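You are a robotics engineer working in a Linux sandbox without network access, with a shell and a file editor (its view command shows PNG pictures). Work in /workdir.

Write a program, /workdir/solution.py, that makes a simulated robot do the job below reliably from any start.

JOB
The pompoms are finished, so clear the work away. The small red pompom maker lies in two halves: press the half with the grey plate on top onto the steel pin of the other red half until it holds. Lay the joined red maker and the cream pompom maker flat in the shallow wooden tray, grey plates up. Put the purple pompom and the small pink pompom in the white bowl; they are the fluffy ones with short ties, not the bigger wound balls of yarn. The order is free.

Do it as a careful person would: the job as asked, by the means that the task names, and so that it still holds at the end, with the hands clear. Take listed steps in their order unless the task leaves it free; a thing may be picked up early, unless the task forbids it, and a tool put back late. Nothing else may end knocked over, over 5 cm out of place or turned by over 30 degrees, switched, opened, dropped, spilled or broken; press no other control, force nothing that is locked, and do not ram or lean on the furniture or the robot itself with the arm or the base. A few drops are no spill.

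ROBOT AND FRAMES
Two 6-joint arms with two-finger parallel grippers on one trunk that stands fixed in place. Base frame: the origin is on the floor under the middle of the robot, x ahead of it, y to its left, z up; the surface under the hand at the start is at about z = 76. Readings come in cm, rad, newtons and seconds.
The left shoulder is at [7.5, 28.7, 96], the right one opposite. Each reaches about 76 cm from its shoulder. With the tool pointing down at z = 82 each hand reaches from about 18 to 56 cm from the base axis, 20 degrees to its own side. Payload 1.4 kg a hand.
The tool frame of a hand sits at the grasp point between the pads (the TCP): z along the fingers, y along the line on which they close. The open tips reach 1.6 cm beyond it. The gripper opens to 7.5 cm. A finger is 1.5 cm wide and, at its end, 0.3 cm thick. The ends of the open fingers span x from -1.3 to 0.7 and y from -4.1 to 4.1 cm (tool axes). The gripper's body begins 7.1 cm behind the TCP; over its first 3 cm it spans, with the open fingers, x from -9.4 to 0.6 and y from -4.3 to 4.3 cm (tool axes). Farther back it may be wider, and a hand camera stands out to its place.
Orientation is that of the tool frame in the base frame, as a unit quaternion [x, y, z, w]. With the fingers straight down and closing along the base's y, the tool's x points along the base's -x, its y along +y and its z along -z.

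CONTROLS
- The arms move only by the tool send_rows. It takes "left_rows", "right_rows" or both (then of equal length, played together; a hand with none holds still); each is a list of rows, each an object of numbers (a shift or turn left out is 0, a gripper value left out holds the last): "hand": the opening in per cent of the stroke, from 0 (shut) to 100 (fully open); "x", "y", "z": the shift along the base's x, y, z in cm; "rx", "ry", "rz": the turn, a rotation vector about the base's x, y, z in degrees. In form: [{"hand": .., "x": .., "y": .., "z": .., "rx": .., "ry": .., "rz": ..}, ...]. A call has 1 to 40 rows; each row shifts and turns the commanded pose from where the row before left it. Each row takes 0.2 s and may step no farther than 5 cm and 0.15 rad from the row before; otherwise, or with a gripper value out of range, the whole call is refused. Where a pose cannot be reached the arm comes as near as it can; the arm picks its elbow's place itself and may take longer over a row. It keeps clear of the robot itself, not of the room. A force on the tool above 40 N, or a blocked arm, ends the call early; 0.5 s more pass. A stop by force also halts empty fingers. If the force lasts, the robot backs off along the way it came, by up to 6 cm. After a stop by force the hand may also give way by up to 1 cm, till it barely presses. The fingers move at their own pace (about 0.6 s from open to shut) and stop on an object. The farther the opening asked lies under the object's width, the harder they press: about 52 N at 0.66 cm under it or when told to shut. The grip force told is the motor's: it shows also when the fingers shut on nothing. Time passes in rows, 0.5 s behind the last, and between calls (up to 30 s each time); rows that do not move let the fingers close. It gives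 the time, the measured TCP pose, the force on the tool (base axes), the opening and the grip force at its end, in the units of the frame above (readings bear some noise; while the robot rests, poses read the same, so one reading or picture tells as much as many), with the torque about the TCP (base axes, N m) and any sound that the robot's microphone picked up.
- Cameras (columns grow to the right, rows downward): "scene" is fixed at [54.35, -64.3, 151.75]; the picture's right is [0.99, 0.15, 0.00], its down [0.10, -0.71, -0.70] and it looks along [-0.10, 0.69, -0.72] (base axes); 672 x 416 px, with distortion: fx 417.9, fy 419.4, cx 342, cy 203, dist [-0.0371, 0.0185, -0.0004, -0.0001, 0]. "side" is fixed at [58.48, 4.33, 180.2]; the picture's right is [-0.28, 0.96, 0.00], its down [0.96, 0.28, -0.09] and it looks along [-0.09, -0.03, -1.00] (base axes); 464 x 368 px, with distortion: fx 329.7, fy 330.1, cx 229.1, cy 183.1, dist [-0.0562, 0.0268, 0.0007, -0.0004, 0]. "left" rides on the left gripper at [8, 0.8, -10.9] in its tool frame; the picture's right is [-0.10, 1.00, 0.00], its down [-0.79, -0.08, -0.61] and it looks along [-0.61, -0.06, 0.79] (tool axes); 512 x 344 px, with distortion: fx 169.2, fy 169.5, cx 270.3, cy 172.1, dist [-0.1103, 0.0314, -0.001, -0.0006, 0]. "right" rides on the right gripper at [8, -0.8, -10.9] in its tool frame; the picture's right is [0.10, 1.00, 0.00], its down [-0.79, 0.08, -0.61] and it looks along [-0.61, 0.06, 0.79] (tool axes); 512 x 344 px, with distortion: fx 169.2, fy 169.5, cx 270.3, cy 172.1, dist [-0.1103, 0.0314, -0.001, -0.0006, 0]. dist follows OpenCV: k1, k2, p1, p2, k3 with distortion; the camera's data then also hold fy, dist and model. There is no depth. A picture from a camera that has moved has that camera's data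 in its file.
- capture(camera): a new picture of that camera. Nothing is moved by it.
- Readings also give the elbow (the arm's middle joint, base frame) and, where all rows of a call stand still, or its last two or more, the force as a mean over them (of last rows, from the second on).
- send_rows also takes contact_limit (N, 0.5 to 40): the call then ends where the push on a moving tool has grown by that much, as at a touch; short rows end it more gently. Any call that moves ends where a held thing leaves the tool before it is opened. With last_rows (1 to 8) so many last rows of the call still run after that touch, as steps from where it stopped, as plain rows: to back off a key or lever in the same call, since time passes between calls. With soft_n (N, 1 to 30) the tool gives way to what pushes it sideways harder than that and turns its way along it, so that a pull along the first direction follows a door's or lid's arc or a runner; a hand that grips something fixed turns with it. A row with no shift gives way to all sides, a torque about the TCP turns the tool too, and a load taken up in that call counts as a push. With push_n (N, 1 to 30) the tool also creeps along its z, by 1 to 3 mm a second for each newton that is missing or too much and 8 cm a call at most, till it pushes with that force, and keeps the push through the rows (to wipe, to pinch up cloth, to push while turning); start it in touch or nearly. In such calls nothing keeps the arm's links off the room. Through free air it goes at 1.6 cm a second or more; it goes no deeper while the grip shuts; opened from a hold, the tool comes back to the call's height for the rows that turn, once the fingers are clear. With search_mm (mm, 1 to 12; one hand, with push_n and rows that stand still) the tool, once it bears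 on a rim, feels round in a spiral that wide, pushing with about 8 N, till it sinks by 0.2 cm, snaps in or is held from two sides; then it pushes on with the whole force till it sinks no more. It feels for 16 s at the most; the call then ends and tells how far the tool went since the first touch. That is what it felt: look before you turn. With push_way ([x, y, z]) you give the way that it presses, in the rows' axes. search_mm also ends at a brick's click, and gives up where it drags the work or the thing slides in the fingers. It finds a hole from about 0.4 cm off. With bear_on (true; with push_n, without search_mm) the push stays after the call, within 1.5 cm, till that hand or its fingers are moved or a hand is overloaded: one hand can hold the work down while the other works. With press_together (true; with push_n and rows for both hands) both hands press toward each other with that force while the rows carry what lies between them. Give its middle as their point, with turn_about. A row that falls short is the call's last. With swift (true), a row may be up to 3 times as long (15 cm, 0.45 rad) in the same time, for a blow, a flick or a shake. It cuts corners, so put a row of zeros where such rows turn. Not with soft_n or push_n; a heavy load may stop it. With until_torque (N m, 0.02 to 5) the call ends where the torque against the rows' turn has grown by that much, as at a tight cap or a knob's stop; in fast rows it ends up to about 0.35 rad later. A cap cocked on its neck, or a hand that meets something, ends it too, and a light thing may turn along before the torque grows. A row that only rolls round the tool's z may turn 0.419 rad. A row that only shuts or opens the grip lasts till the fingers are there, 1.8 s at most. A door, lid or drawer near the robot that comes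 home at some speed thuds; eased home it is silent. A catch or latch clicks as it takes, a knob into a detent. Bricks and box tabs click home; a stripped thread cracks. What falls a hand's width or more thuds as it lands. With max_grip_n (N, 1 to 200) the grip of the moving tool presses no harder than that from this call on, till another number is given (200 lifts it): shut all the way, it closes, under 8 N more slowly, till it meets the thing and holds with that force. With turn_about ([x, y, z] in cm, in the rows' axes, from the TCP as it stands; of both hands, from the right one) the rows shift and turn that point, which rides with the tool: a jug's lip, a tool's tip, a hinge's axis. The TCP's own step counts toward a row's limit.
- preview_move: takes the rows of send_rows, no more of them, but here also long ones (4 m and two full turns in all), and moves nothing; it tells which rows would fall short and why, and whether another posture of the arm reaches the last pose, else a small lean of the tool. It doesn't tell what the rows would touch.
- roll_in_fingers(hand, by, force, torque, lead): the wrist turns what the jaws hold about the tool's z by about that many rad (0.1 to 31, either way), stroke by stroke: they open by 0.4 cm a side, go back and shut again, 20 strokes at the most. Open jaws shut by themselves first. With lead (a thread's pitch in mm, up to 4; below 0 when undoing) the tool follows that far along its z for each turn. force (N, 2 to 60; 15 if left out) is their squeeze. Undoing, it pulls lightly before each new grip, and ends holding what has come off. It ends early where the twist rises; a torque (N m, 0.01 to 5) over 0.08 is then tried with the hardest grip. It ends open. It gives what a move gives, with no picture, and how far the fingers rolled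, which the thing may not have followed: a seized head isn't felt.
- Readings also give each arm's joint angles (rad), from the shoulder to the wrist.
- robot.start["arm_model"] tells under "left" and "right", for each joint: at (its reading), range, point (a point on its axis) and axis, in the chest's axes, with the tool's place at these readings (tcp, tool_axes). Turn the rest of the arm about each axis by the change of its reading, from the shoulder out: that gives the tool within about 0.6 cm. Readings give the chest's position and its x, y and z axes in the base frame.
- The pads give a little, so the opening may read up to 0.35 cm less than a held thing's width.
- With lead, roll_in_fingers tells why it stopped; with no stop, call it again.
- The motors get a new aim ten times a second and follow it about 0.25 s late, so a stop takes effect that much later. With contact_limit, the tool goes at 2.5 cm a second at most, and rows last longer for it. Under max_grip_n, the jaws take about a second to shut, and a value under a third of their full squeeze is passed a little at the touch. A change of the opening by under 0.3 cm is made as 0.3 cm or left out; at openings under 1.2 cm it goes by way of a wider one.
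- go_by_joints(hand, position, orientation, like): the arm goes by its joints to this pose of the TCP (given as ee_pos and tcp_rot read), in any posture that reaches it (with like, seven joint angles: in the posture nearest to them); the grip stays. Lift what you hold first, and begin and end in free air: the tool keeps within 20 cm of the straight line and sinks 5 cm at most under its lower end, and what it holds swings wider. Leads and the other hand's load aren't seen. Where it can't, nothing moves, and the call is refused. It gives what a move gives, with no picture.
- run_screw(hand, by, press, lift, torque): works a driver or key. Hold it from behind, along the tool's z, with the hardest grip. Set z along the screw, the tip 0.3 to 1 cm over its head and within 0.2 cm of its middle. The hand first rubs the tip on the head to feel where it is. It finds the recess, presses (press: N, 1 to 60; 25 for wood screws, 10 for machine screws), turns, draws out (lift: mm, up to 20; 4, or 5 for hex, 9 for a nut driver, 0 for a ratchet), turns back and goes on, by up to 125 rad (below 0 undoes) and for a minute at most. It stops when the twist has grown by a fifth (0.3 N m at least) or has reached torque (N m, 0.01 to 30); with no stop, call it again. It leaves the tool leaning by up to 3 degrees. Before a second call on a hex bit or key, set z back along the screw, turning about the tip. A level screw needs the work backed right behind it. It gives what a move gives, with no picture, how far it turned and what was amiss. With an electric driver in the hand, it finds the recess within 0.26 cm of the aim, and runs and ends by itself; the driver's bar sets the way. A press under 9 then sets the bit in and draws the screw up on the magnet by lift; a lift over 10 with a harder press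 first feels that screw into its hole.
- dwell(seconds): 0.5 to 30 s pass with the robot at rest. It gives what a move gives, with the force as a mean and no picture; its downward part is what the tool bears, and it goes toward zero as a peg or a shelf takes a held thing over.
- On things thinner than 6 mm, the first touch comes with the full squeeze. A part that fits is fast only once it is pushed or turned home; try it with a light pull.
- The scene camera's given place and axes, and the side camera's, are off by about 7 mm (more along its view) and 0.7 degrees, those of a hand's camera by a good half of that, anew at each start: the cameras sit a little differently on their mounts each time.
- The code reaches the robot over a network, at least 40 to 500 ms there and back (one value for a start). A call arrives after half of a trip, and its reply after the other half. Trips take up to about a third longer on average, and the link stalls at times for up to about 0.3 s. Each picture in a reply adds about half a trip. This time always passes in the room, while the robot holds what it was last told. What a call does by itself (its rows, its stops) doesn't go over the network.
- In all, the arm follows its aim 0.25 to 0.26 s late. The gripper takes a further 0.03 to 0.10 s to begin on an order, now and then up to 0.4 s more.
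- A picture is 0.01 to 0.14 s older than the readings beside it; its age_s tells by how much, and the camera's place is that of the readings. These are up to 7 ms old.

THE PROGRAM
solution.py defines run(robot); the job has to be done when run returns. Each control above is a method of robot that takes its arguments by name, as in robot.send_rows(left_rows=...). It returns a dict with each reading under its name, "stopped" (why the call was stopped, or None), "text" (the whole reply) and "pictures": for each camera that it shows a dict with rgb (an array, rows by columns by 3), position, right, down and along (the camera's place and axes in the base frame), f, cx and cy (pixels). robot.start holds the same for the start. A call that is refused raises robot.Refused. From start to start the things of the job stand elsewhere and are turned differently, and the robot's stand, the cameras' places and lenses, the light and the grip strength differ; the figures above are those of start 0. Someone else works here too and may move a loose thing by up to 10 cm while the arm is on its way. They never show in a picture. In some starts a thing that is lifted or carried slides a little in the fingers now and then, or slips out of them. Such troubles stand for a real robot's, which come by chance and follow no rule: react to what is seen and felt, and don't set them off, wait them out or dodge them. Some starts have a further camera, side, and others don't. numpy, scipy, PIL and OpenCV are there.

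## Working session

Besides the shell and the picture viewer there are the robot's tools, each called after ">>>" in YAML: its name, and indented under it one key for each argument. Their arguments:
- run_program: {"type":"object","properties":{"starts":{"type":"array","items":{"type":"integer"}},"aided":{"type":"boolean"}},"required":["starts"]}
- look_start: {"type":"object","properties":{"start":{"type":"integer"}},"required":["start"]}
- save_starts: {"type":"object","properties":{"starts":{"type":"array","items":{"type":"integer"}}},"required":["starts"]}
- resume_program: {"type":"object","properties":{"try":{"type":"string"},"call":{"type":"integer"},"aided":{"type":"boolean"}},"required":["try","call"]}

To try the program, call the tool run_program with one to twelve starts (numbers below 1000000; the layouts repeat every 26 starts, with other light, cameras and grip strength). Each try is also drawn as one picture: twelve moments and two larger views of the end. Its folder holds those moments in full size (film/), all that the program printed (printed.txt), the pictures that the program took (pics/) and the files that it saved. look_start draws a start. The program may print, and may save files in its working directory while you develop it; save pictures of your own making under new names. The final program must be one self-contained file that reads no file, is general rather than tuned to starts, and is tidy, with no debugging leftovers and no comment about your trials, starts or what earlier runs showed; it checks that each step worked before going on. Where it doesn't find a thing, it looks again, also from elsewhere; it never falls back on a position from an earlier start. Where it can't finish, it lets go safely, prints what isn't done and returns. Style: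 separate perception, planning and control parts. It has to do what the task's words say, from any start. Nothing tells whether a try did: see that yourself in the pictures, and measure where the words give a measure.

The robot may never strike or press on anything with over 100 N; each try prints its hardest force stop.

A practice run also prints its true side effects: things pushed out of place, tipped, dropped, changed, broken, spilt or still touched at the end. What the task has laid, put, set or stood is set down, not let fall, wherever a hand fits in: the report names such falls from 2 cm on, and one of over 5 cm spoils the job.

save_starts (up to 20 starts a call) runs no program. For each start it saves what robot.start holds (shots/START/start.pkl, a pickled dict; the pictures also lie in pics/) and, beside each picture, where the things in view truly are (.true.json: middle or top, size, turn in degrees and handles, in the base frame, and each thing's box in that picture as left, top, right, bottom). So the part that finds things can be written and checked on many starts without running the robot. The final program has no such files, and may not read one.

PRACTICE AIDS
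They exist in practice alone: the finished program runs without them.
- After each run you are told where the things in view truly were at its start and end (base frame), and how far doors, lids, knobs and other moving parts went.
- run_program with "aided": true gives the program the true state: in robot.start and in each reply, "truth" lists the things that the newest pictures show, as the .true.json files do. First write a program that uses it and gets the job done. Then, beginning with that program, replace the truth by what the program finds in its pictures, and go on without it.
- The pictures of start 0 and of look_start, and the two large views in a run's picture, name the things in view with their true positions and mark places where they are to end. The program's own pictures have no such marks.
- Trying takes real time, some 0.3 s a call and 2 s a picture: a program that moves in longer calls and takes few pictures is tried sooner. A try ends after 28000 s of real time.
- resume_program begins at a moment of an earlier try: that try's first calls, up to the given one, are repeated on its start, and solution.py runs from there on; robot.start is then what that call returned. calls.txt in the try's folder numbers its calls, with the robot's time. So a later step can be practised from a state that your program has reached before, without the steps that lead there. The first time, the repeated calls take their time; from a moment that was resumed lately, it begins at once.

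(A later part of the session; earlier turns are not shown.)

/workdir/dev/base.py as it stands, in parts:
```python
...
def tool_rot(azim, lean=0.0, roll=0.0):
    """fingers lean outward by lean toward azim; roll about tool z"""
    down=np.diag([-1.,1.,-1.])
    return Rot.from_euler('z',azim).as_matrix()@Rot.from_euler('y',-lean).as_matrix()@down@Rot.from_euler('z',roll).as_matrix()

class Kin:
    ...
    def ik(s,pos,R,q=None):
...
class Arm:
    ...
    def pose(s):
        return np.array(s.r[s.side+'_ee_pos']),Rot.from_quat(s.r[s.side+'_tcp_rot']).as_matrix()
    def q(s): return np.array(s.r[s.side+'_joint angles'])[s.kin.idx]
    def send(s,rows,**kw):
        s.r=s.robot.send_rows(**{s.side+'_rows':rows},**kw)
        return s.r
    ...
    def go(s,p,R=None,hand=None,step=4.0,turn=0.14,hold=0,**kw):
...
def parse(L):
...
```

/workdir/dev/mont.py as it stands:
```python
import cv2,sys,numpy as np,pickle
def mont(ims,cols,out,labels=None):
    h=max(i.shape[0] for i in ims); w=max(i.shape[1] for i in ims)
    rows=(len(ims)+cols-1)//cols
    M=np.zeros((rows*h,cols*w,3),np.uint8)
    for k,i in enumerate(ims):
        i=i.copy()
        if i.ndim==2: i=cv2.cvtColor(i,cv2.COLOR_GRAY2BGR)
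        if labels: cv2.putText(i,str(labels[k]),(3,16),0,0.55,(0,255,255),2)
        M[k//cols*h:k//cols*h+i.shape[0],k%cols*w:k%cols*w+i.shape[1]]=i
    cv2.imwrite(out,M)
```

View /workdir/v/a.png

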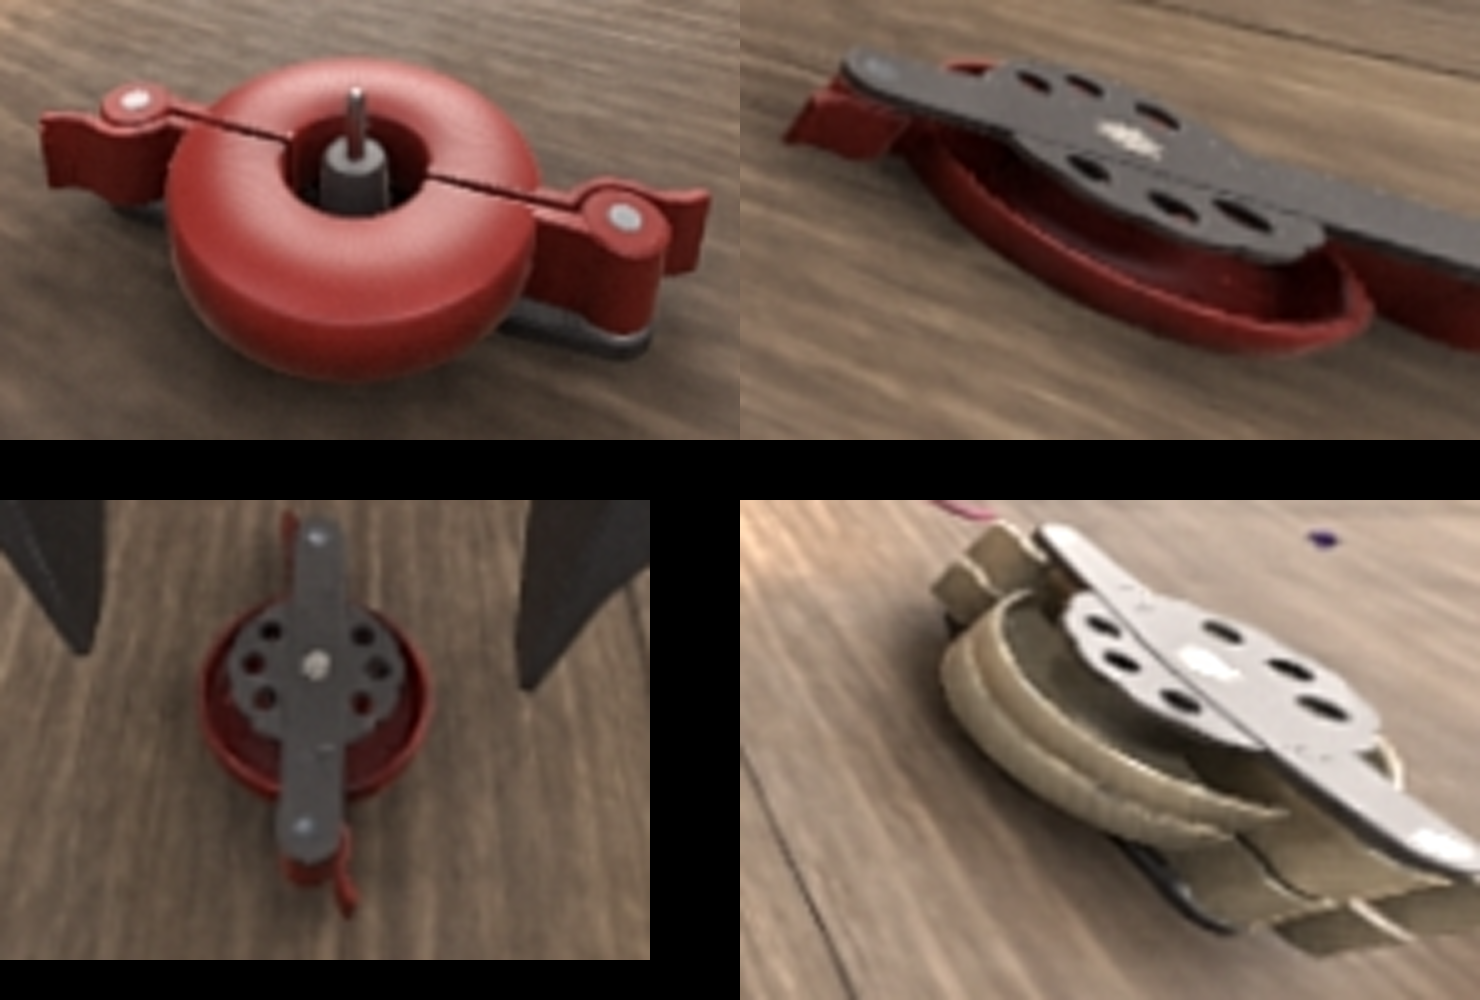

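```bash
cd /workdir; cat > dev/cam.py <<'E'
import numpy as np, cv2
class Cam:
    def __init__(s,p):
        s.rgb=p.get('rgb'); s.pos=np.array(p['position'],float)
        R=np.array([p['right'],p['down'],p['along']],float).T
        u,_,vt=np.linalg.svd(R); s.R=u@vt
        s.K=np.array([[p['f'],0,p['cx']],[0,p.get('fy',p['f']),p['cy']],[0,0,1.]]); s.dist=np.array(p.get('dist',np.zeros(5)),float)
    def pix(s,Pc):
        Pc=np.asarray(Pc,float); x=Pc[...,0]/Pc[...,2]; y=Pc[...,1]/Pc[...,2]
        k1,k2,p1,p2,k3=s.dist; r2=x*x+y*y; g=1+r2*(k1+r2*(k2+r2*k3))
        return np.stack([s.K[0,0]*(x*g+2*p1*x*y+p2*(r2+2*x*x))+s.K[0,2],s.K[1,1]*(y*g+p1*(r2+2*y*y)+2*p2*x*y)+s.K[1,2]],-1)
    def proj(s,P): return s.pix((np.asarray(P,float)-s.pos)@s.R)
    def ray(s,uv):
        uv=np.asarray(uv,float); n=cv2.undistortPointsIter(uv.reshape(-1,1,2),s.K,s.dist,None,None,(3,30,1e-9)).reshape(-1,2)
        return (np.c_[n,np.ones(len(n))]@s.R.T).reshape(uv.shape[:-1]+(3,))
    def onz(s,uv,z):
        d=s.ray(uv); return s.pos+d*((z-s.pos[2])/d[...,2])[...,None]
E
python3 -c "
import sys; sys.path.insert(0,'dev')
from mont import *; from cam import *; from base import *
L=pickle.load(open('runs/003_start1/log.pkl','rb'))
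ims=[]
for t,r,_ in L:
    c=Cam(r['pictures']['right']); im=cv2.resize(c.rgb[...,::-1],None,fx=2,fy=2,interpolation=cv2.INTER_CUBIC)
    p=np.array(r['right_ee_pos']);R=Rot.from_quat(r['right_tcp_rot']).as_matrix()
    pts=[[39.1,-7.9,77.6],[39.1,-7.9,78.6],[46,-22,77.6],[46,-22-3.25,77.6],[46,-22+3.25,77.6],[62,-4,79.3],[70.9,-10.2,78.6],[58.3,10,78],p+R@[0,3.75,1.6],p+R@[0,-3.75,1.6],p]
    for P in pts:
        if (np.array(P)-c.pos)@c.R[:,2]>1:
            u=c.proj(P)*2+0.5
            if np.abs(u).max()<3000: cv2.drawMarker(im,tuple(np.round(u).astype(int)),(0,255,0),0,9,1)
    ims.append(im[:460,250:950])
mont([ims[i] for i in (1,3,5,7)],2,'v/a.png')
"
```

```text
Traceback (most recent call last):
  File "<string>", line 8, in <module>
    p=np.array(r['right_ee_pos']);R=Rot.from_quat(r['right_tcp_rot']).as_matrix()
               ~^^^^^^^^^^^^^^^^
KeyError: 'right_ee_pos'
```

View /workdir/v/a.png

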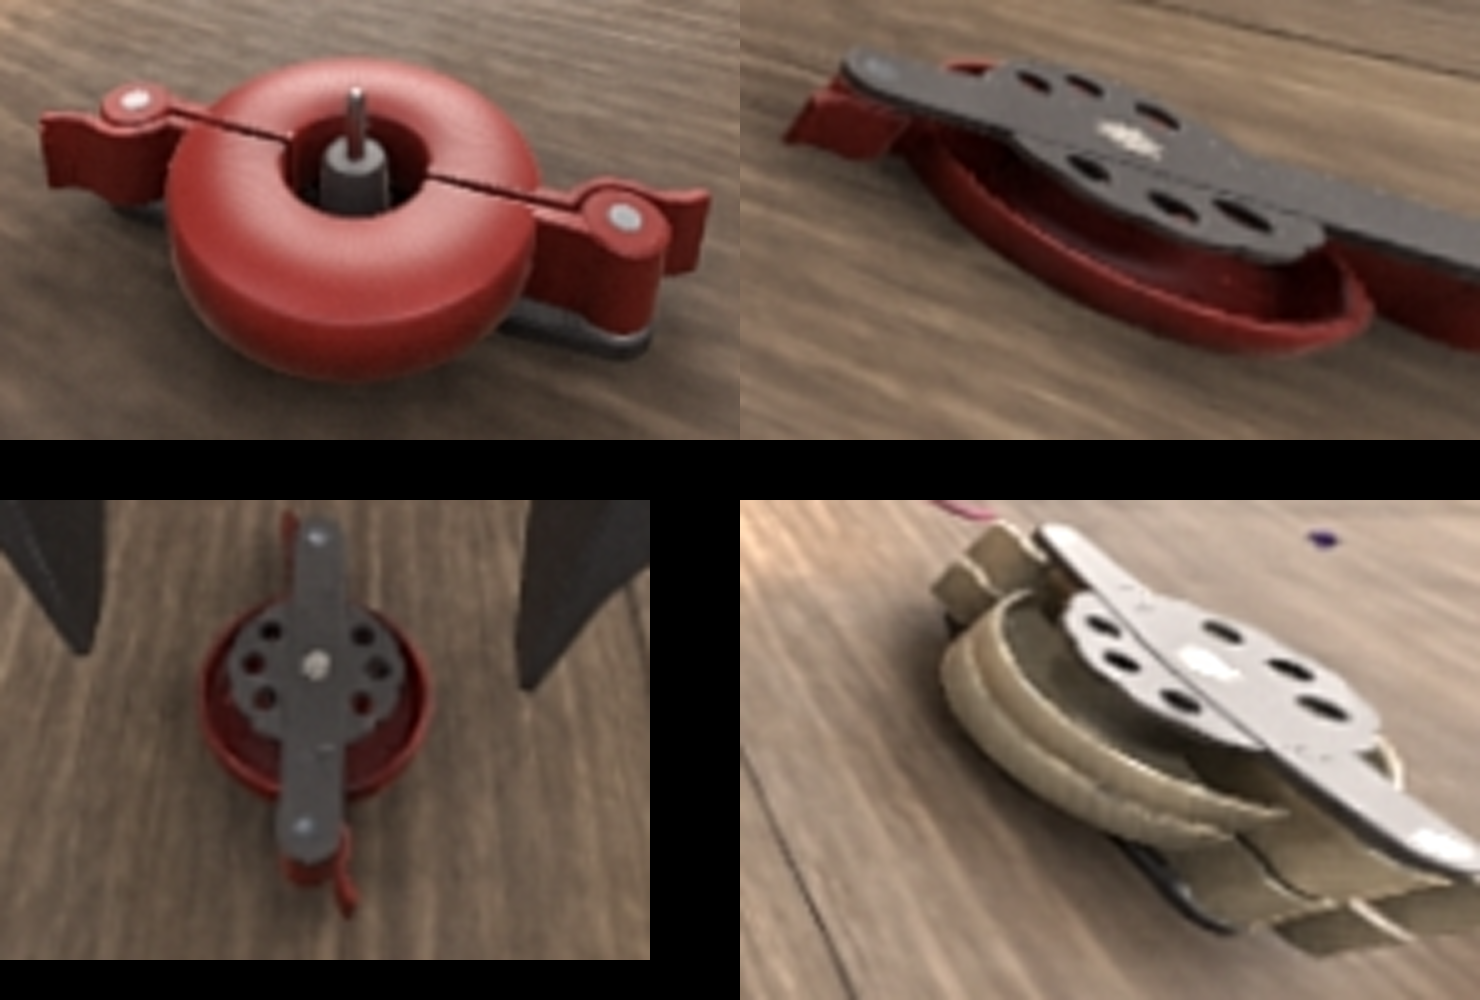

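```bash
cd /workdir; python3 -c "
import sys; sys.path.insert(0,'dev')
from mont import *; from cam import *; from base import *
L=pickle.load(open('runs/003_start1/log.pkl','rb'))
ims=[]
print(L[0][1].keys())
for t,r,m in L:
    c=Cam(r['pictures']['right']); im=cv2.resize(c.rgb[...,::-1],None,fx=2,fy=2,interpolation=cv2.INTER_CUBIC)
    p=np.array(m['right_ee_pos']);R=Rot.from_quat(m['right_tcp_rot']).as_matrix()
    print(t,(R.T@(c.pos-p)).round(2),(R.T@c.R).T.round(4).ravel())
    pts=[[39.1,-7.9,77.6],[39.1,-7.9,78.6],[46,-22,77.6],[46,-22-3.25,77.6],[46,-22+3.25,77.6],[62,-4,79.3],[70.9,-10.2,78.6],[58.3,10,78],p+R@[0,3.75,1.6],p+R@[0,-3.75,1.6],p]
    for P in pts:
        if (np.array(P)-c.pos)@c.R[:,2]>1:
            u=c.proj(P)*2+0.5
            if np.abs(u).max()<3000: cv2.drawMarker(im,tuple(np.round(u).astype(int)),(0,255,0),0,9,1)
    ims.append(im[:460,250:950])
mont([ims[i] for i in (1,3,5,7)],2,'v/a.png')
"
```

```text
dict_keys(['stopped', 'text', 'taken', 'truth', 'pictures'])
over [  8.08  -0.76 -10.87] [ 9.640e-02  9.953e-01 -8.000e-04 -7.854e-01  7.560e-02 -6.143e-01
 -6.114e-01  5.980e-02  7.890e-01]
half8 [  8.    -0.78 -10.91] [ 9.780e-02  9.952e-01  3.000e-04 -7.866e-01  7.750e-02 -6.125e-01
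 -6.096e-01  5.970e-02  7.904e-01]
half8r [  7.98  -0.73 -10.9 ] [ 0.0947  0.9955 -0.0011 -0.7873  0.0742 -0.6121 -0.6092  0.0589  0.7908]
half3r [  7.96  -0.72 -10.9 ] [ 0.0972  0.9953 -0.0017 -0.7869  0.0758 -0.6124 -0.6094  0.0609  0.7905]
pin8 [  7.94  -0.72 -10.93] [ 0.0986  0.9951 -0.0013 -0.7866  0.0772 -0.6126 -0.6095  0.0614  0.7904]
pin3 [  7.97  -0.75 -10.91] [ 9.630e-02  9.953e-01  2.000e-04 -7.877e-01  7.640e-02 -6.113e-01
 -6.085e-01  5.870e-02  7.914e-01]
pinside [  8.07  -0.71 -10.97] [ 9.750e-02  9.952e-01  4.000e-04 -7.874e-01  7.740e-02 -6.116e-01
 -6.087e-01  5.930e-02  7.912e-01]
pinside2 [  8.08  -0.77 -10.95] [ 9.750e-02  9.952e-01  2.000e-04 -7.871e-01  7.720e-02 -6.120e-01
 -6.091e-01  5.950e-02  7.908e-01]
```

View /workdir/v/a.png

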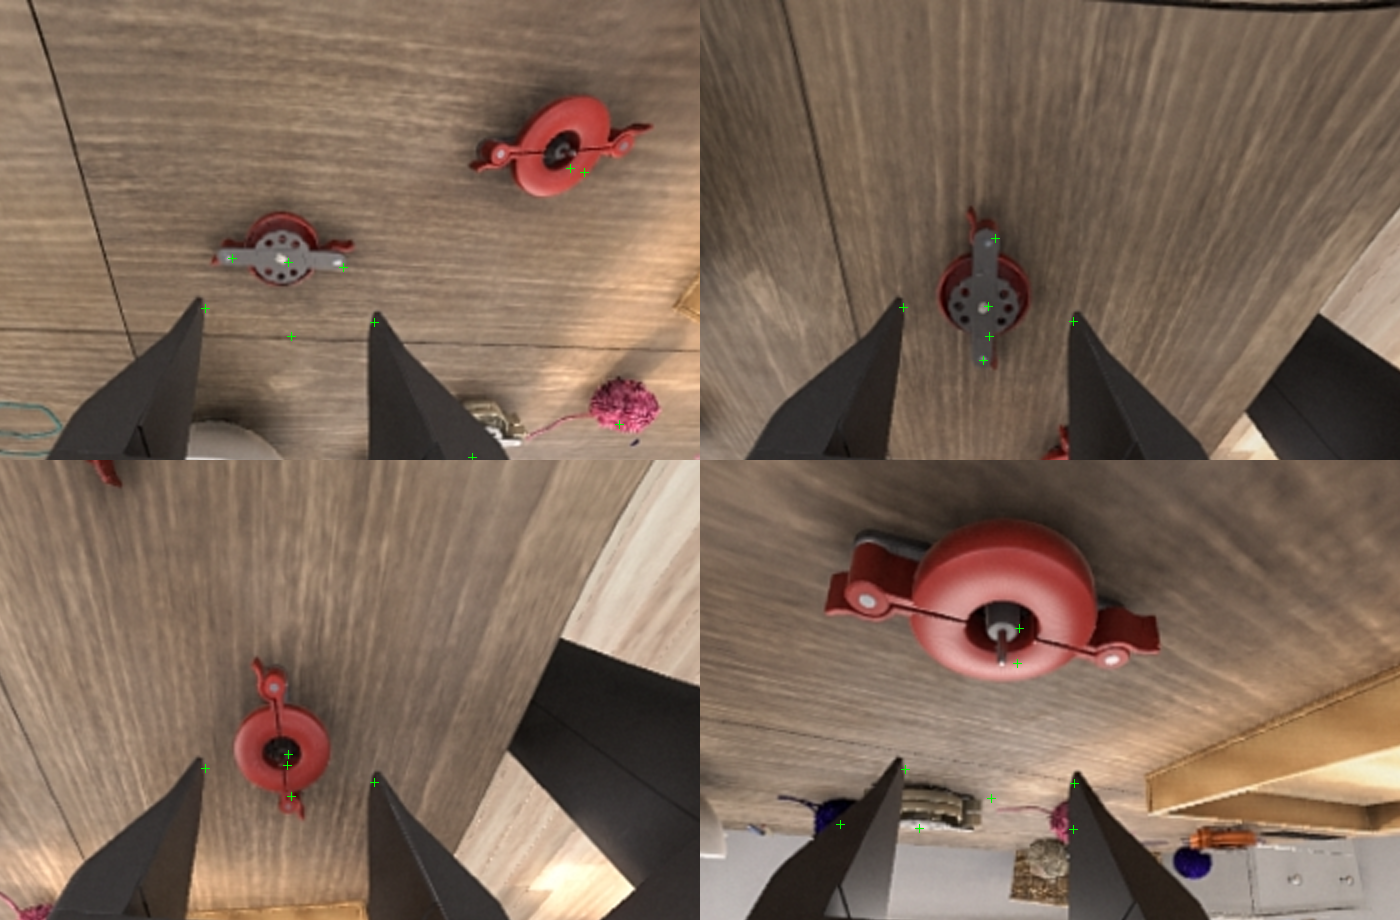

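```bash
cd /workdir; cat > dev/e2.py <<'E'

def run(robot):
    o=parse(robot.start['truth'])
    a=Arm(robot,'right'); b=Arm(robot,'left'); log=[]
    def snap(tag,cam='right'):
        r=robot.capture(camera=cam); log.append((tag,r['pictures'][cam],a.r if cam=='right' else b.r)); pickle.dump(log,open('log.pkl','wb'))
    pin=np.array(o['pin']['centre']); half=np.array(o['half']['centre'])
    CAM=np.array([8,-0.8,-10.9])
    def camat(P,az,lean,dist,h):
        R=tool_rot(az,lean); c=np.array([P[0]-dist*np.cos(az),P[1]-dist*np.sin(az),76+h])
        return c-R@CAM,R
    a.go([35,-17,92],tool_rot(0.0))
    for tag,P,az in [('pin',pin,0.14),('pinb',pin,0.9)]:
        p,R=camat(P,az,0.6,5.5,8); a.go(p+[0,0,3],R); a.go(p,R); snap(tag+'1')
    a.go([45,-10,92],tool_rot(0.0))
    for tag,P,az in [('half',half,0.6),('halfb',half,0.9)]:
        p,R=camat(P,az,0.55,7,8); a.go(p+[0,0,4],R); a.go(p,R); snap(tag+'1'); a.go(p+[0,0,5],R)
    R=tool_rot(np.pi/2)
    a.go(half+[0,0,8],R)
    a.go(half+[0.25,0,3],R); snap('pre')
    for i in range(14):
        a.go(a.cp+[0,0,-0.25],R)
    snap('down')
    a.go(a.cp+[0,0,0.9],R)
    r=a.send([{'hand':0}]); print(r['text']); snap('grip')
    a.go(a.cp+[0,0,8],R); snap('lift')
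    a.go([38,-8,100],tool_rot(np.pi/2,0.0)); snap('high')
    a.go([38,-8,100],tool_rot(np.pi/2,1.0))
    p,R=a.pose(); 
    Rl=tool_rot(-0.9,0.7); tgt=p+R@[0,0,1.0]
    c=tgt+np.array([-7,16,-2]); 
    b.go(c-Rl@np.array([8,0.8,-10.9])+[-3,6,0],Rl); snap('l1','left')
    a.go([38,-8,100],tool_rot(np.pi/2,0.0)); snap('l2','left')
    snap('sc','scene')
E
cat dev/base.py dev/e2.py > solution.py
```

```text
(no output)
```

>>> run_program:
  starts: [1]
  aided: true

```text
start 1: the program ran to its end; ended at 61 s after 47 calls; force stops 0; side effects: maker red upper a is still touched; maker red upper b is still touched; picture: runs/004_start1/film.png
truly, at the start (base frame, cm): pompom maker middle [39.1, -7.9, 76.8], turned 98.0 degrees; wooden tray top [38.1, 19.8, 76.3], turned -79.0 degrees; pompom middle [70.9, -10.2, 78.6]; bowl top [66.3, -27.4, 76.8], turned -7.0 degrees; pompom middle [58.3, 10.0, 78.0]; wooden tray middle [38.1, 19.8, 77.5], turned -79.0 degrees; red second lower arch middle [38.5, -8.3, 77.1], turned to 0.0 degrees (shut 0.0, open 180.0); red first lower arch middle [39.7, -7.5, 77.1], turned to 0.0 degrees (shut 0.0, open 180.0); red first upper arch middle [45.3, -22.4, 76.5], turned to 0.0 degrees (shut 0.0, open 180.0); pompom maker half middle [46.0, -22.0, 76.8], turned -90.0 degrees; red second upper arch middle [46.7, -21.7, 76.5], turned to 0.0 degrees (shut 0.0, open 180.0)
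truly, at the end (base frame, cm): pompom maker middle [39.1, -7.9, 76.8], turned 98.0 degrees; wooden tray top [38.1, 19.8, 76.3], turned -79.0 degrees; pompom maker middle [62.0, -4.0, 76.8], turned -90.0 degrees; pompom middle [70.9, -10.2, 78.6]; bowl top [66.3, -27.4, 76.8], turned -7.0 degrees; pompom middle [58.3, 10.0, 78.0]; pompom maker half middle [37.9, -9.0, 98.6], turned -86.0 degrees; red second upper arch middle [38.6, -8.6, 98.3], turned to -0.0 degrees (shut 0.0, open 180.0); red first upper arch middle [37.3, -9.4, 98.3], turned to -0.0 degrees (shut 0.0, open 180.0); red first lower arch middle [39.7, -7.5, 77.1], turned to 0.0 degrees (shut 0.0, open 180.0); red second lower arch middle [38.5, -8.3, 77.1], turned to 0.0 degrees (shut 0.0, open 180.0); wooden tray middle [38.1, 19.8, 77.5], turned -79.0 degrees; cream first upper arch middle [60.9, -4.3, 78.1], turned to 0.0 degrees (shut 0.0, open 180.0); pompom maker half middle [62.0, -4.0, 78.5], turned -90.0 degrees; cream first lower arch middle [60.9, -4.3, 77.2], turned to 0.0 degrees (shut 0.0, open 180.0); cream second upper arch middle [63.1, -3.7, 78.1], turned to 0.0 degrees (shut 0.0, open 180.0)
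truly, parts that move: red second lower arch turns from 0 (shut) to 180 (open) degrees: 0 at the start, 0 to 0 on the way, 0 at the end; red first lower arch turns from 0 (shut) to 180 (open) degrees: 0 at the start, 0 to 0 on the way, 0 at the end; red first upper arch turns from 0 (shut) to 180 (open) degrees: 0 at the start, 0 to 0 on the way, -0 at the end; red second upper arch turns from 0 (shut) to 180 (open) degrees: 0 at the start, 0 to 0 on the way, -0 at the end; cream first upper arch turns from 0 (shut) to 180 (open) degrees: 0 at the start, 0 to 0 on the way, 0 at the end; cream first lower arch turns from 0 (shut) to 180 (open) degrees: 0 at the start, 0 to 0 on the way, 0 at the end; cream second upper arch turns from 0 (shut) to 180 (open) degrees: 0 at the start, 0 to 0 on the way, 0 at the end; cream second lower arch turns from 0 (shut) to 180 (open) degrees: 0 at the start, 0 to 0 on the way, 0 at the end
25 -22.    78.05] err [0.12 0.08 0.56] [ 0.49 -0.49 -0.49] F [-0.5, -0.6, 1.8] w 7.5 stop None t 34.7 []
right cmd [ 46.25 -22.    77.8 ] err [0.09 0.13 0.54] [ 0.57 -0.41 -0.49] F [0.1, 0.4, 1.4] w 7.5 stop None t 35.8 []
right cmd [ 46.25 -22.    77.55] err [0.07 0.14 0.44] [ 0.41 -0.24 -0.32] F [3.4, 0.9, 0.9] w 7.5 stop None t 36.9 []
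right cmd [ 46.25 -22.    77.3 ] err [0.15 0.16 0.51] [ 0.57 -0.41 -0.49] F [-0.6, 0.6, 2.0] w 7.5 stop None t 38.0 []
right cmd [ 46.25 -22.    77.05] err [0.15 0.1  0.57] [ 0.41 -0.24 -0.49] F [-1.5, -0.2, 2.9] w 7.5 stop None t 39.0 []
right cmd [ 46.25 -22.    76.8 ] err [0.15 0.12 0.82] [ 0.41 -0.41 -0.49] F [1.1, 0.3, 3.6] w 7.5 stop None t 40.1 []
right cmd [ 46.25 -22.    76.55] err [0.15 0.1  1.04] [ 0.41 -0.24 -0.49] F [-4.1, -1.4, 5.8] w 7.5 stop None t 41.2 []
right cmd [ 46.25 -22.    76.3 ] err [0.15 0.12 1.29] [ 0.41 -0.41 -0.49] F [-0.2, 0.3, 5.5] w 7.5 stop None t 42.3 []
right cmd [ 46.25 -22.    77.2 ] err [0.16 0.09 0.44] [ 0.41 -0.41 -0.49] F [-0.4, 0.1, 2.1] w 7.5 stop None t 44.1 []
time_s: 46.1
left_ee_pos: [25.25, 10.09, 101.94]
left_tcp_rot: [0.002, 1.0, -0.004, -0.002]
left_contact_force: [0.5, 0.3, 0.5]
left_mean force: [0.15, -0.04, 0.15]
left_torque: [-0.02, -0.01, 0.0]
left_grip_width: 7.5
left_grip_force: 0.1
left_joint angles: [0.696, 0.148, 0.0, 1.51, 1.48, 1.562, 0.691]
left_elbow: [10.52, 26.21, 122.09]
right_ee_pos: [45.87, -21.98, 77.55]
right_tcp_rot: [-0.705, 0.709, 0.006, -0.004]
right_contact_force: [-0.8, 0.3, 2.8]
right_mean force: [-0.02, 0.54, 2.42]
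right_torque: [0.02, 0.09, -0.04]
right_grip_width: 4.5
right_grip_force: 56.1
right_joint angles: [0.298, 0.78, 0.0, 1.581, 0.794, 1.564, -1.265]
right_elbow: [25.69, -23.91, 114.78]
right joints allow a turn about the tool's z of: [3.491, -0.698]
chest position: [-0.02, -0.0, 96.0]
chest axes: [[1.0, 0.0, 0.0], [0.0, 1.0, 0.0], [0.0, 0.0, 1.0]]
right cmd [ 46.25 -22.    85.2 ] err [-0.38  0.04 -0.55] [ 0.16  0.65 -0.16] F [3.5, 1.5, -1.4] w 4.5 stop None t 47.9 []
right cmd [ 38.  -8. 100.] err [-0.02 -0.67 -0.43] [ 0.89 -0.08  0.16] F [-4.3, -3.1, -1.7] w 4.47 stop None t 50.5 []
right cmd [ 38.  -8. 100.] err [ 0.35 -0.63 -1.13] [-0.43  0.27 -0.32] F [3.7, -0.2, -0.5] w 4.47 stop None t 53.6 []
left cmd [35.89  3.42 93.14] err [ 0.01 -0.01  0.34] [-0.32 -0.22  0.28] F [2.5, -3.8, 2.6] w 7.5 stop None t 56.3 []
right cmd [ 38.  -8. 100.] err [ 0.21 -1.   -0.48] [ 0.41 -0.41  0.32] F [-6.1, -6.4, -3.9] w 4.47 stop None t 59.5 []
```

```bash
cd /workdir; python3 -c "
import sys; sys.path.insert(0,'dev')
from mont import *
L=pickle.load(open('runs/004_start1/log.pkl','rb'))
L=[l for l in L if l[0] not in ('sc',)]
mont([l[1]['rgb'][::-1,::-1,::-1] for l in L if l[0] not in('high','pre')],3,'v/a.png',[l[0] for l in L if l[0] not in('high','pre')])
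"
```

```text
(no output)
```

View /workdir/v/a.png

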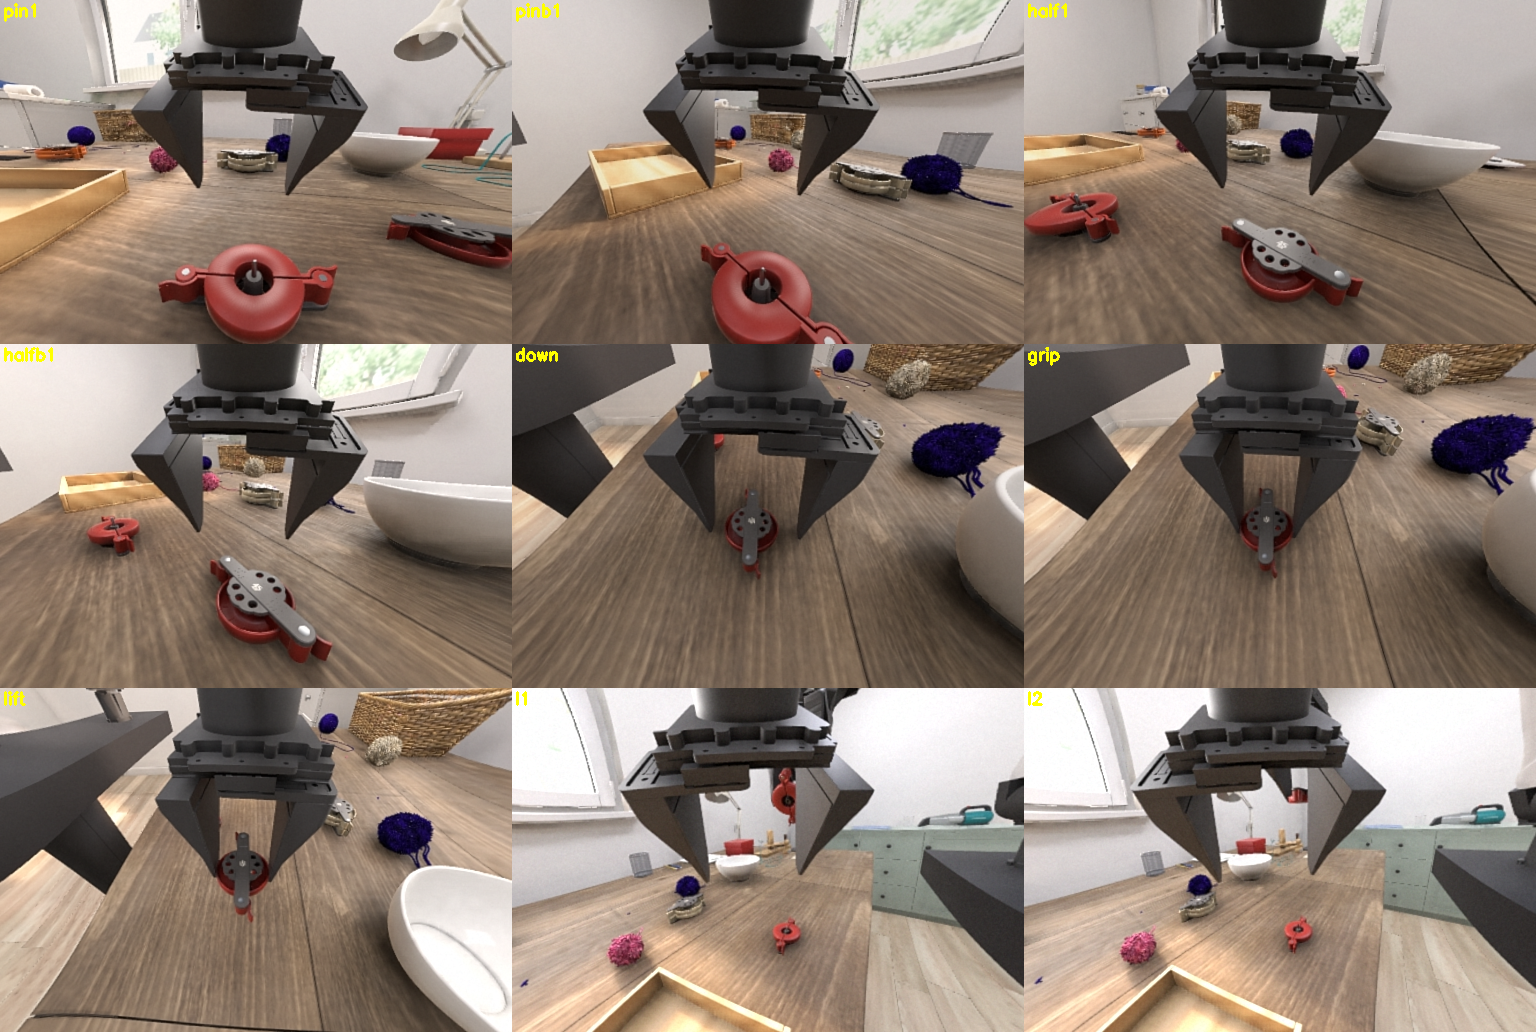

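```bash
cd /workdir; cat > dev/zoom.py <<'E'
import cv2,numpy as np
def virt(c,centre,up=(0,0,1),half=5.0,n=600):
    """virtual pinhole view from the camera aimed at centre"""
    d=np.array(centre,float)-c.pos; D=np.linalg.norm(d); z=d/D
    x=np.cross(z,up); x/=np.linalg.norm(x); y=np.cross(z,x)
    g=np.linspace(-half,half,n); X,Y=np.meshgrid(g,g)
    P=np.array(centre)+X[...,None]*x+Y[...,None]*y
    uv=c.proj(P).astype(np.float32)
    return cv2.remap(c.rgb[...,::-1].copy(),uv[...,0],uv[...,1],cv2.INTER_CUBIC)
E
python3 -c "
import sys; sys.path.insert(0,'dev')
from mont import *; from cam import *; from zoom import *
L={l[0]:Cam(l[1]) for l in pickle.load(open('runs/004_start1/log.pkl','rb'))}
ims=[virt(L['pin1'],[39.1,-7.9,77],n=520),virt(L['half1'],[46,-22,77],n=520),virt(L['halfb1'],[46,-22,77],n=520),virt(L['down'],[46,-22,77],n=520),virt(L['grip'],[46,-22,77],n=520),virt(L['lift'],[46,-22,84],n=520)]
mont(ims,3,'v/a.png')
"
```

```text
(no output)
```

View /workdir/v/a.png

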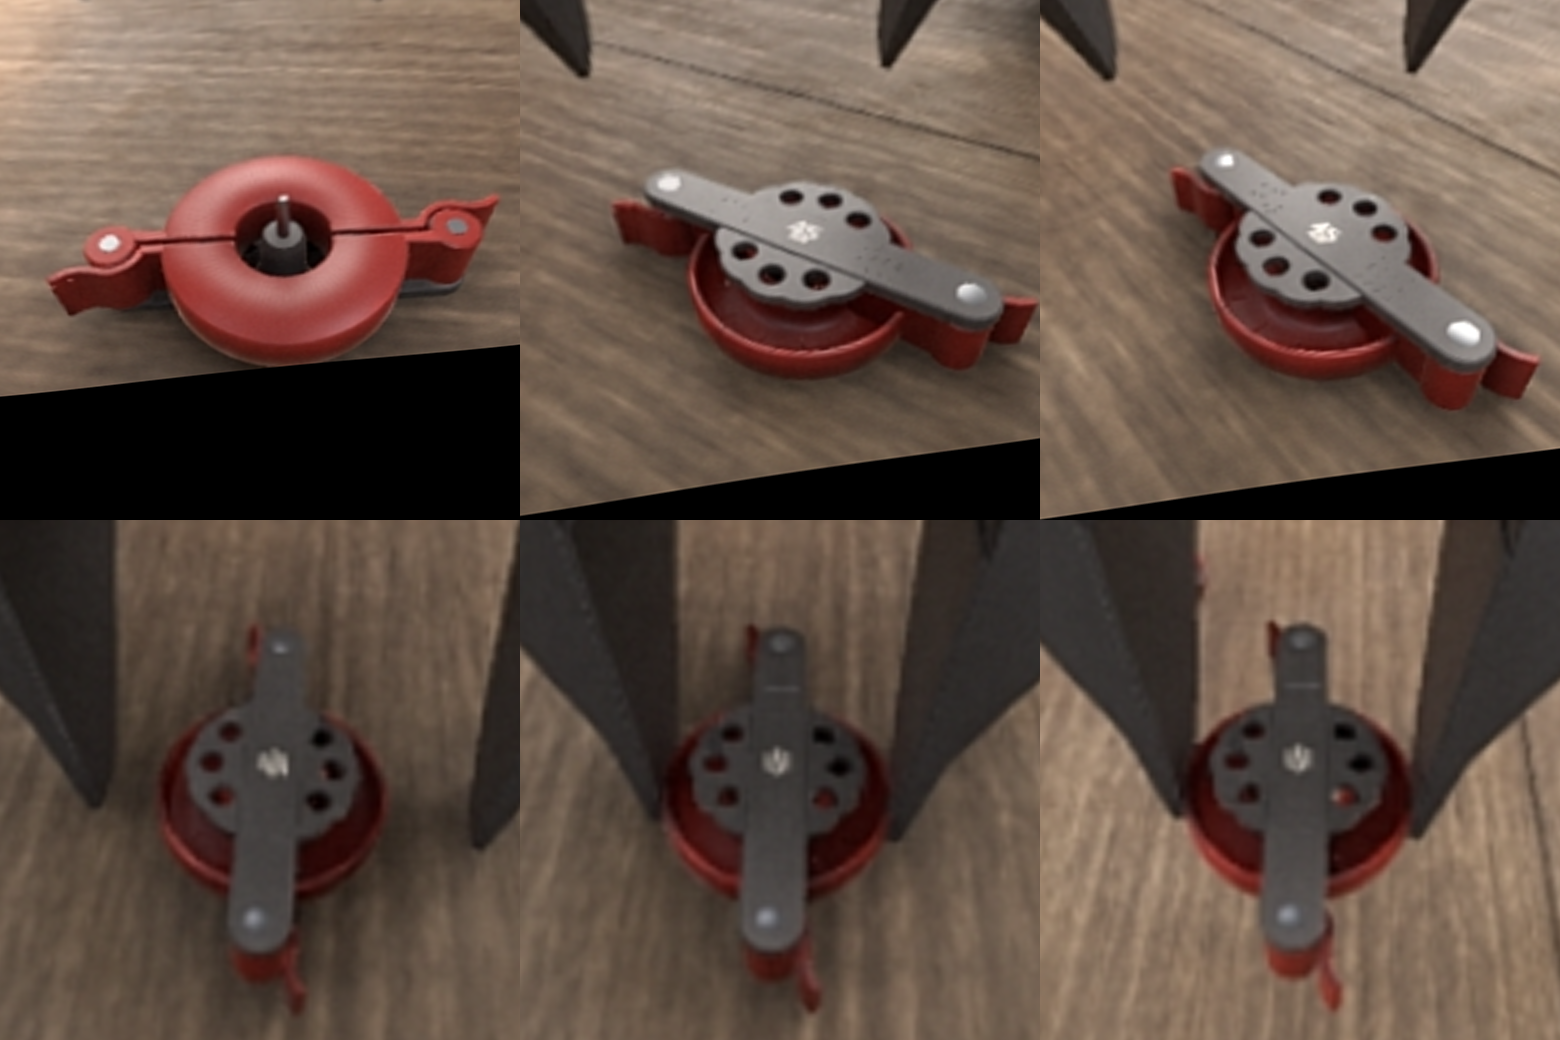

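```bash
cd /workdir; cat > dev/e3.py <<'E'

def run(robot):
    a=Arm(robot,'right'); log=[]
    R=tool_rot(np.pi/2)
    import io,contextlib
    with contextlib.redirect_stdout(io.StringIO()):
        a.go([40,-12,86],R); a.go([40,-12,82],R)
        def rec(tag):
            qc,e=a.kin.ik(a.cp,a.cR,a.q()); log.append((tag,a.cp.copy(),a.pose()[0],qc,a.q(),a.r['right_contact_force'],a.pose()[1]))
        rec('0')
        for ax in range(3):
            for sg,n in ((1,8),(-1,16),(1,8)):
                for i in range(n):
                    d=np.zeros(3); d[ax]=0.15*sg
                    a.go(a.cp+d,R); rec('xyz'[ax])
    pickle.dump(log,open('log.pkl','wb'))
E
cat dev/base.py dev/e3.py > solution.py
```

```text
(no output)
```

>>> run_program:
  starts: [1]

```text
start 1: the program ran to its end; ended at 110 s after 98 calls; force stops 0; side effects: none; picture: runs/005_start1/film.png
truly, at the start (base frame, cm): pompom maker middle [39.1, -7.9, 76.8], turned 98.0 degrees; wooden tray top [38.1, 19.8, 76.3], turned -79.0 degrees; pompom middle [70.9, -10.2, 78.6]; bowl top [66.3, -27.4, 76.8], turned -7.0 degrees; pompom middle [58.3, 10.0, 78.0]; wooden tray middle [38.1, 19.8, 77.5], turned -79.0 degrees; red second lower arch middle [38.5, -8.3, 77.1], turned to 0.0 degrees (shut 0.0, open 180.0); red first lower arch middle [39.7, -7.5, 77.1], turned to 0.0 degrees (shut 0.0, open 180.0); red first upper arch middle [45.3, -22.4, 76.5], turned to 0.0 degrees (shut 0.0, open 180.0); pompom maker half middle [46.0, -22.0, 76.8], turned -90.0 degrees; red second upper arch middle [46.7, -21.7, 76.5], turned to 0.0 degrees (shut 0.0, open 180.0)
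truly, at the end (base frame, cm): pompom maker middle [39.1, -7.9, 76.8], turned 98.0 degrees; wooden tray top [38.1, 19.8, 76.3], turned -79.0 degrees; pompom maker middle [62.0, -4.0, 76.8], turned -90.0 degrees; pompom middle [70.9, -10.2, 78.6]; bowl top [66.3, -27.4, 76.8], turned -7.0 degrees; pompom middle [58.3, 10.0, 78.0]; red second lower arch middle [38.5, -8.3, 77.1], turned to 0.0 degrees (shut 0.0, open 180.0); red first lower arch middle [39.7, -7.5, 77.1], turned to 0.0 degrees (shut 0.0, open 180.0); pompom maker half middle [46.0, -22.0, 76.8], turned -90.0 degrees; red first upper arch middle [45.3, -22.4, 76.5], turned to 0.0 degrees (shut 0.0, open 180.0); red second upper arch middle [46.7, -21.7, 76.5], turned to 0.0 degrees (shut 0.0, open 180.0); cream first upper arch middle [60.9, -4.3, 78.1], turned to 0.0 degrees (shut 0.0, open 180.0); cream first lower arch middle [60.9, -4.3, 77.2], turned to 0.0 degrees (shut 0.0, open 180.0); pompom maker half middle [62.0, -4.0, 78.5], turned -90.0 degrees; cream second upper arch middle [63.1, -3.7, 78.1], turned to 0.0 degrees (shut 0.0, open 180.0); cream second lower arch middle [63.1, -3.7, 77.2], turned to 0.0 degrees (shut 0.0, open 180.0)
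truly, parts that move: red second lower arch turns from 0 (shut) to 180 (open) degrees: 0 at the start, 0 to 0 on the way, 0 at the end; red first lower arch turns from 0 (shut) to 180 (open) degrees: 0 at the start, 0 to 0 on the way, 0 at the end; red first upper arch turns from 0 (shut) to 180 (open) degrees: 0 at the start, 0 to 0 on the way, 0 at the end; red second upper arch turns from 0 (shut) to 180 (open) degrees: 0 at the start, 0 to 0 on the way, 0 at the end; cream first upper arch turns from 0 (shut) to 180 (open) degrees: 0 at the start, 0 to 0 on the way, 0 at the end; cream first lower arch turns from 0 (shut) to 180 (open) degrees: 0 at the start, 0 to 0 on the way, 0 at the end; cream second upper arch turns from 0 (shut) to 180 (open) degrees: 0 at the start, 0 to 0 on the way, 0 at the end; cream second lower arch turns from 0 (shut) to 180 (open) degrees: 0 at the start, 0 to 0 on the way, 0 at the end
```

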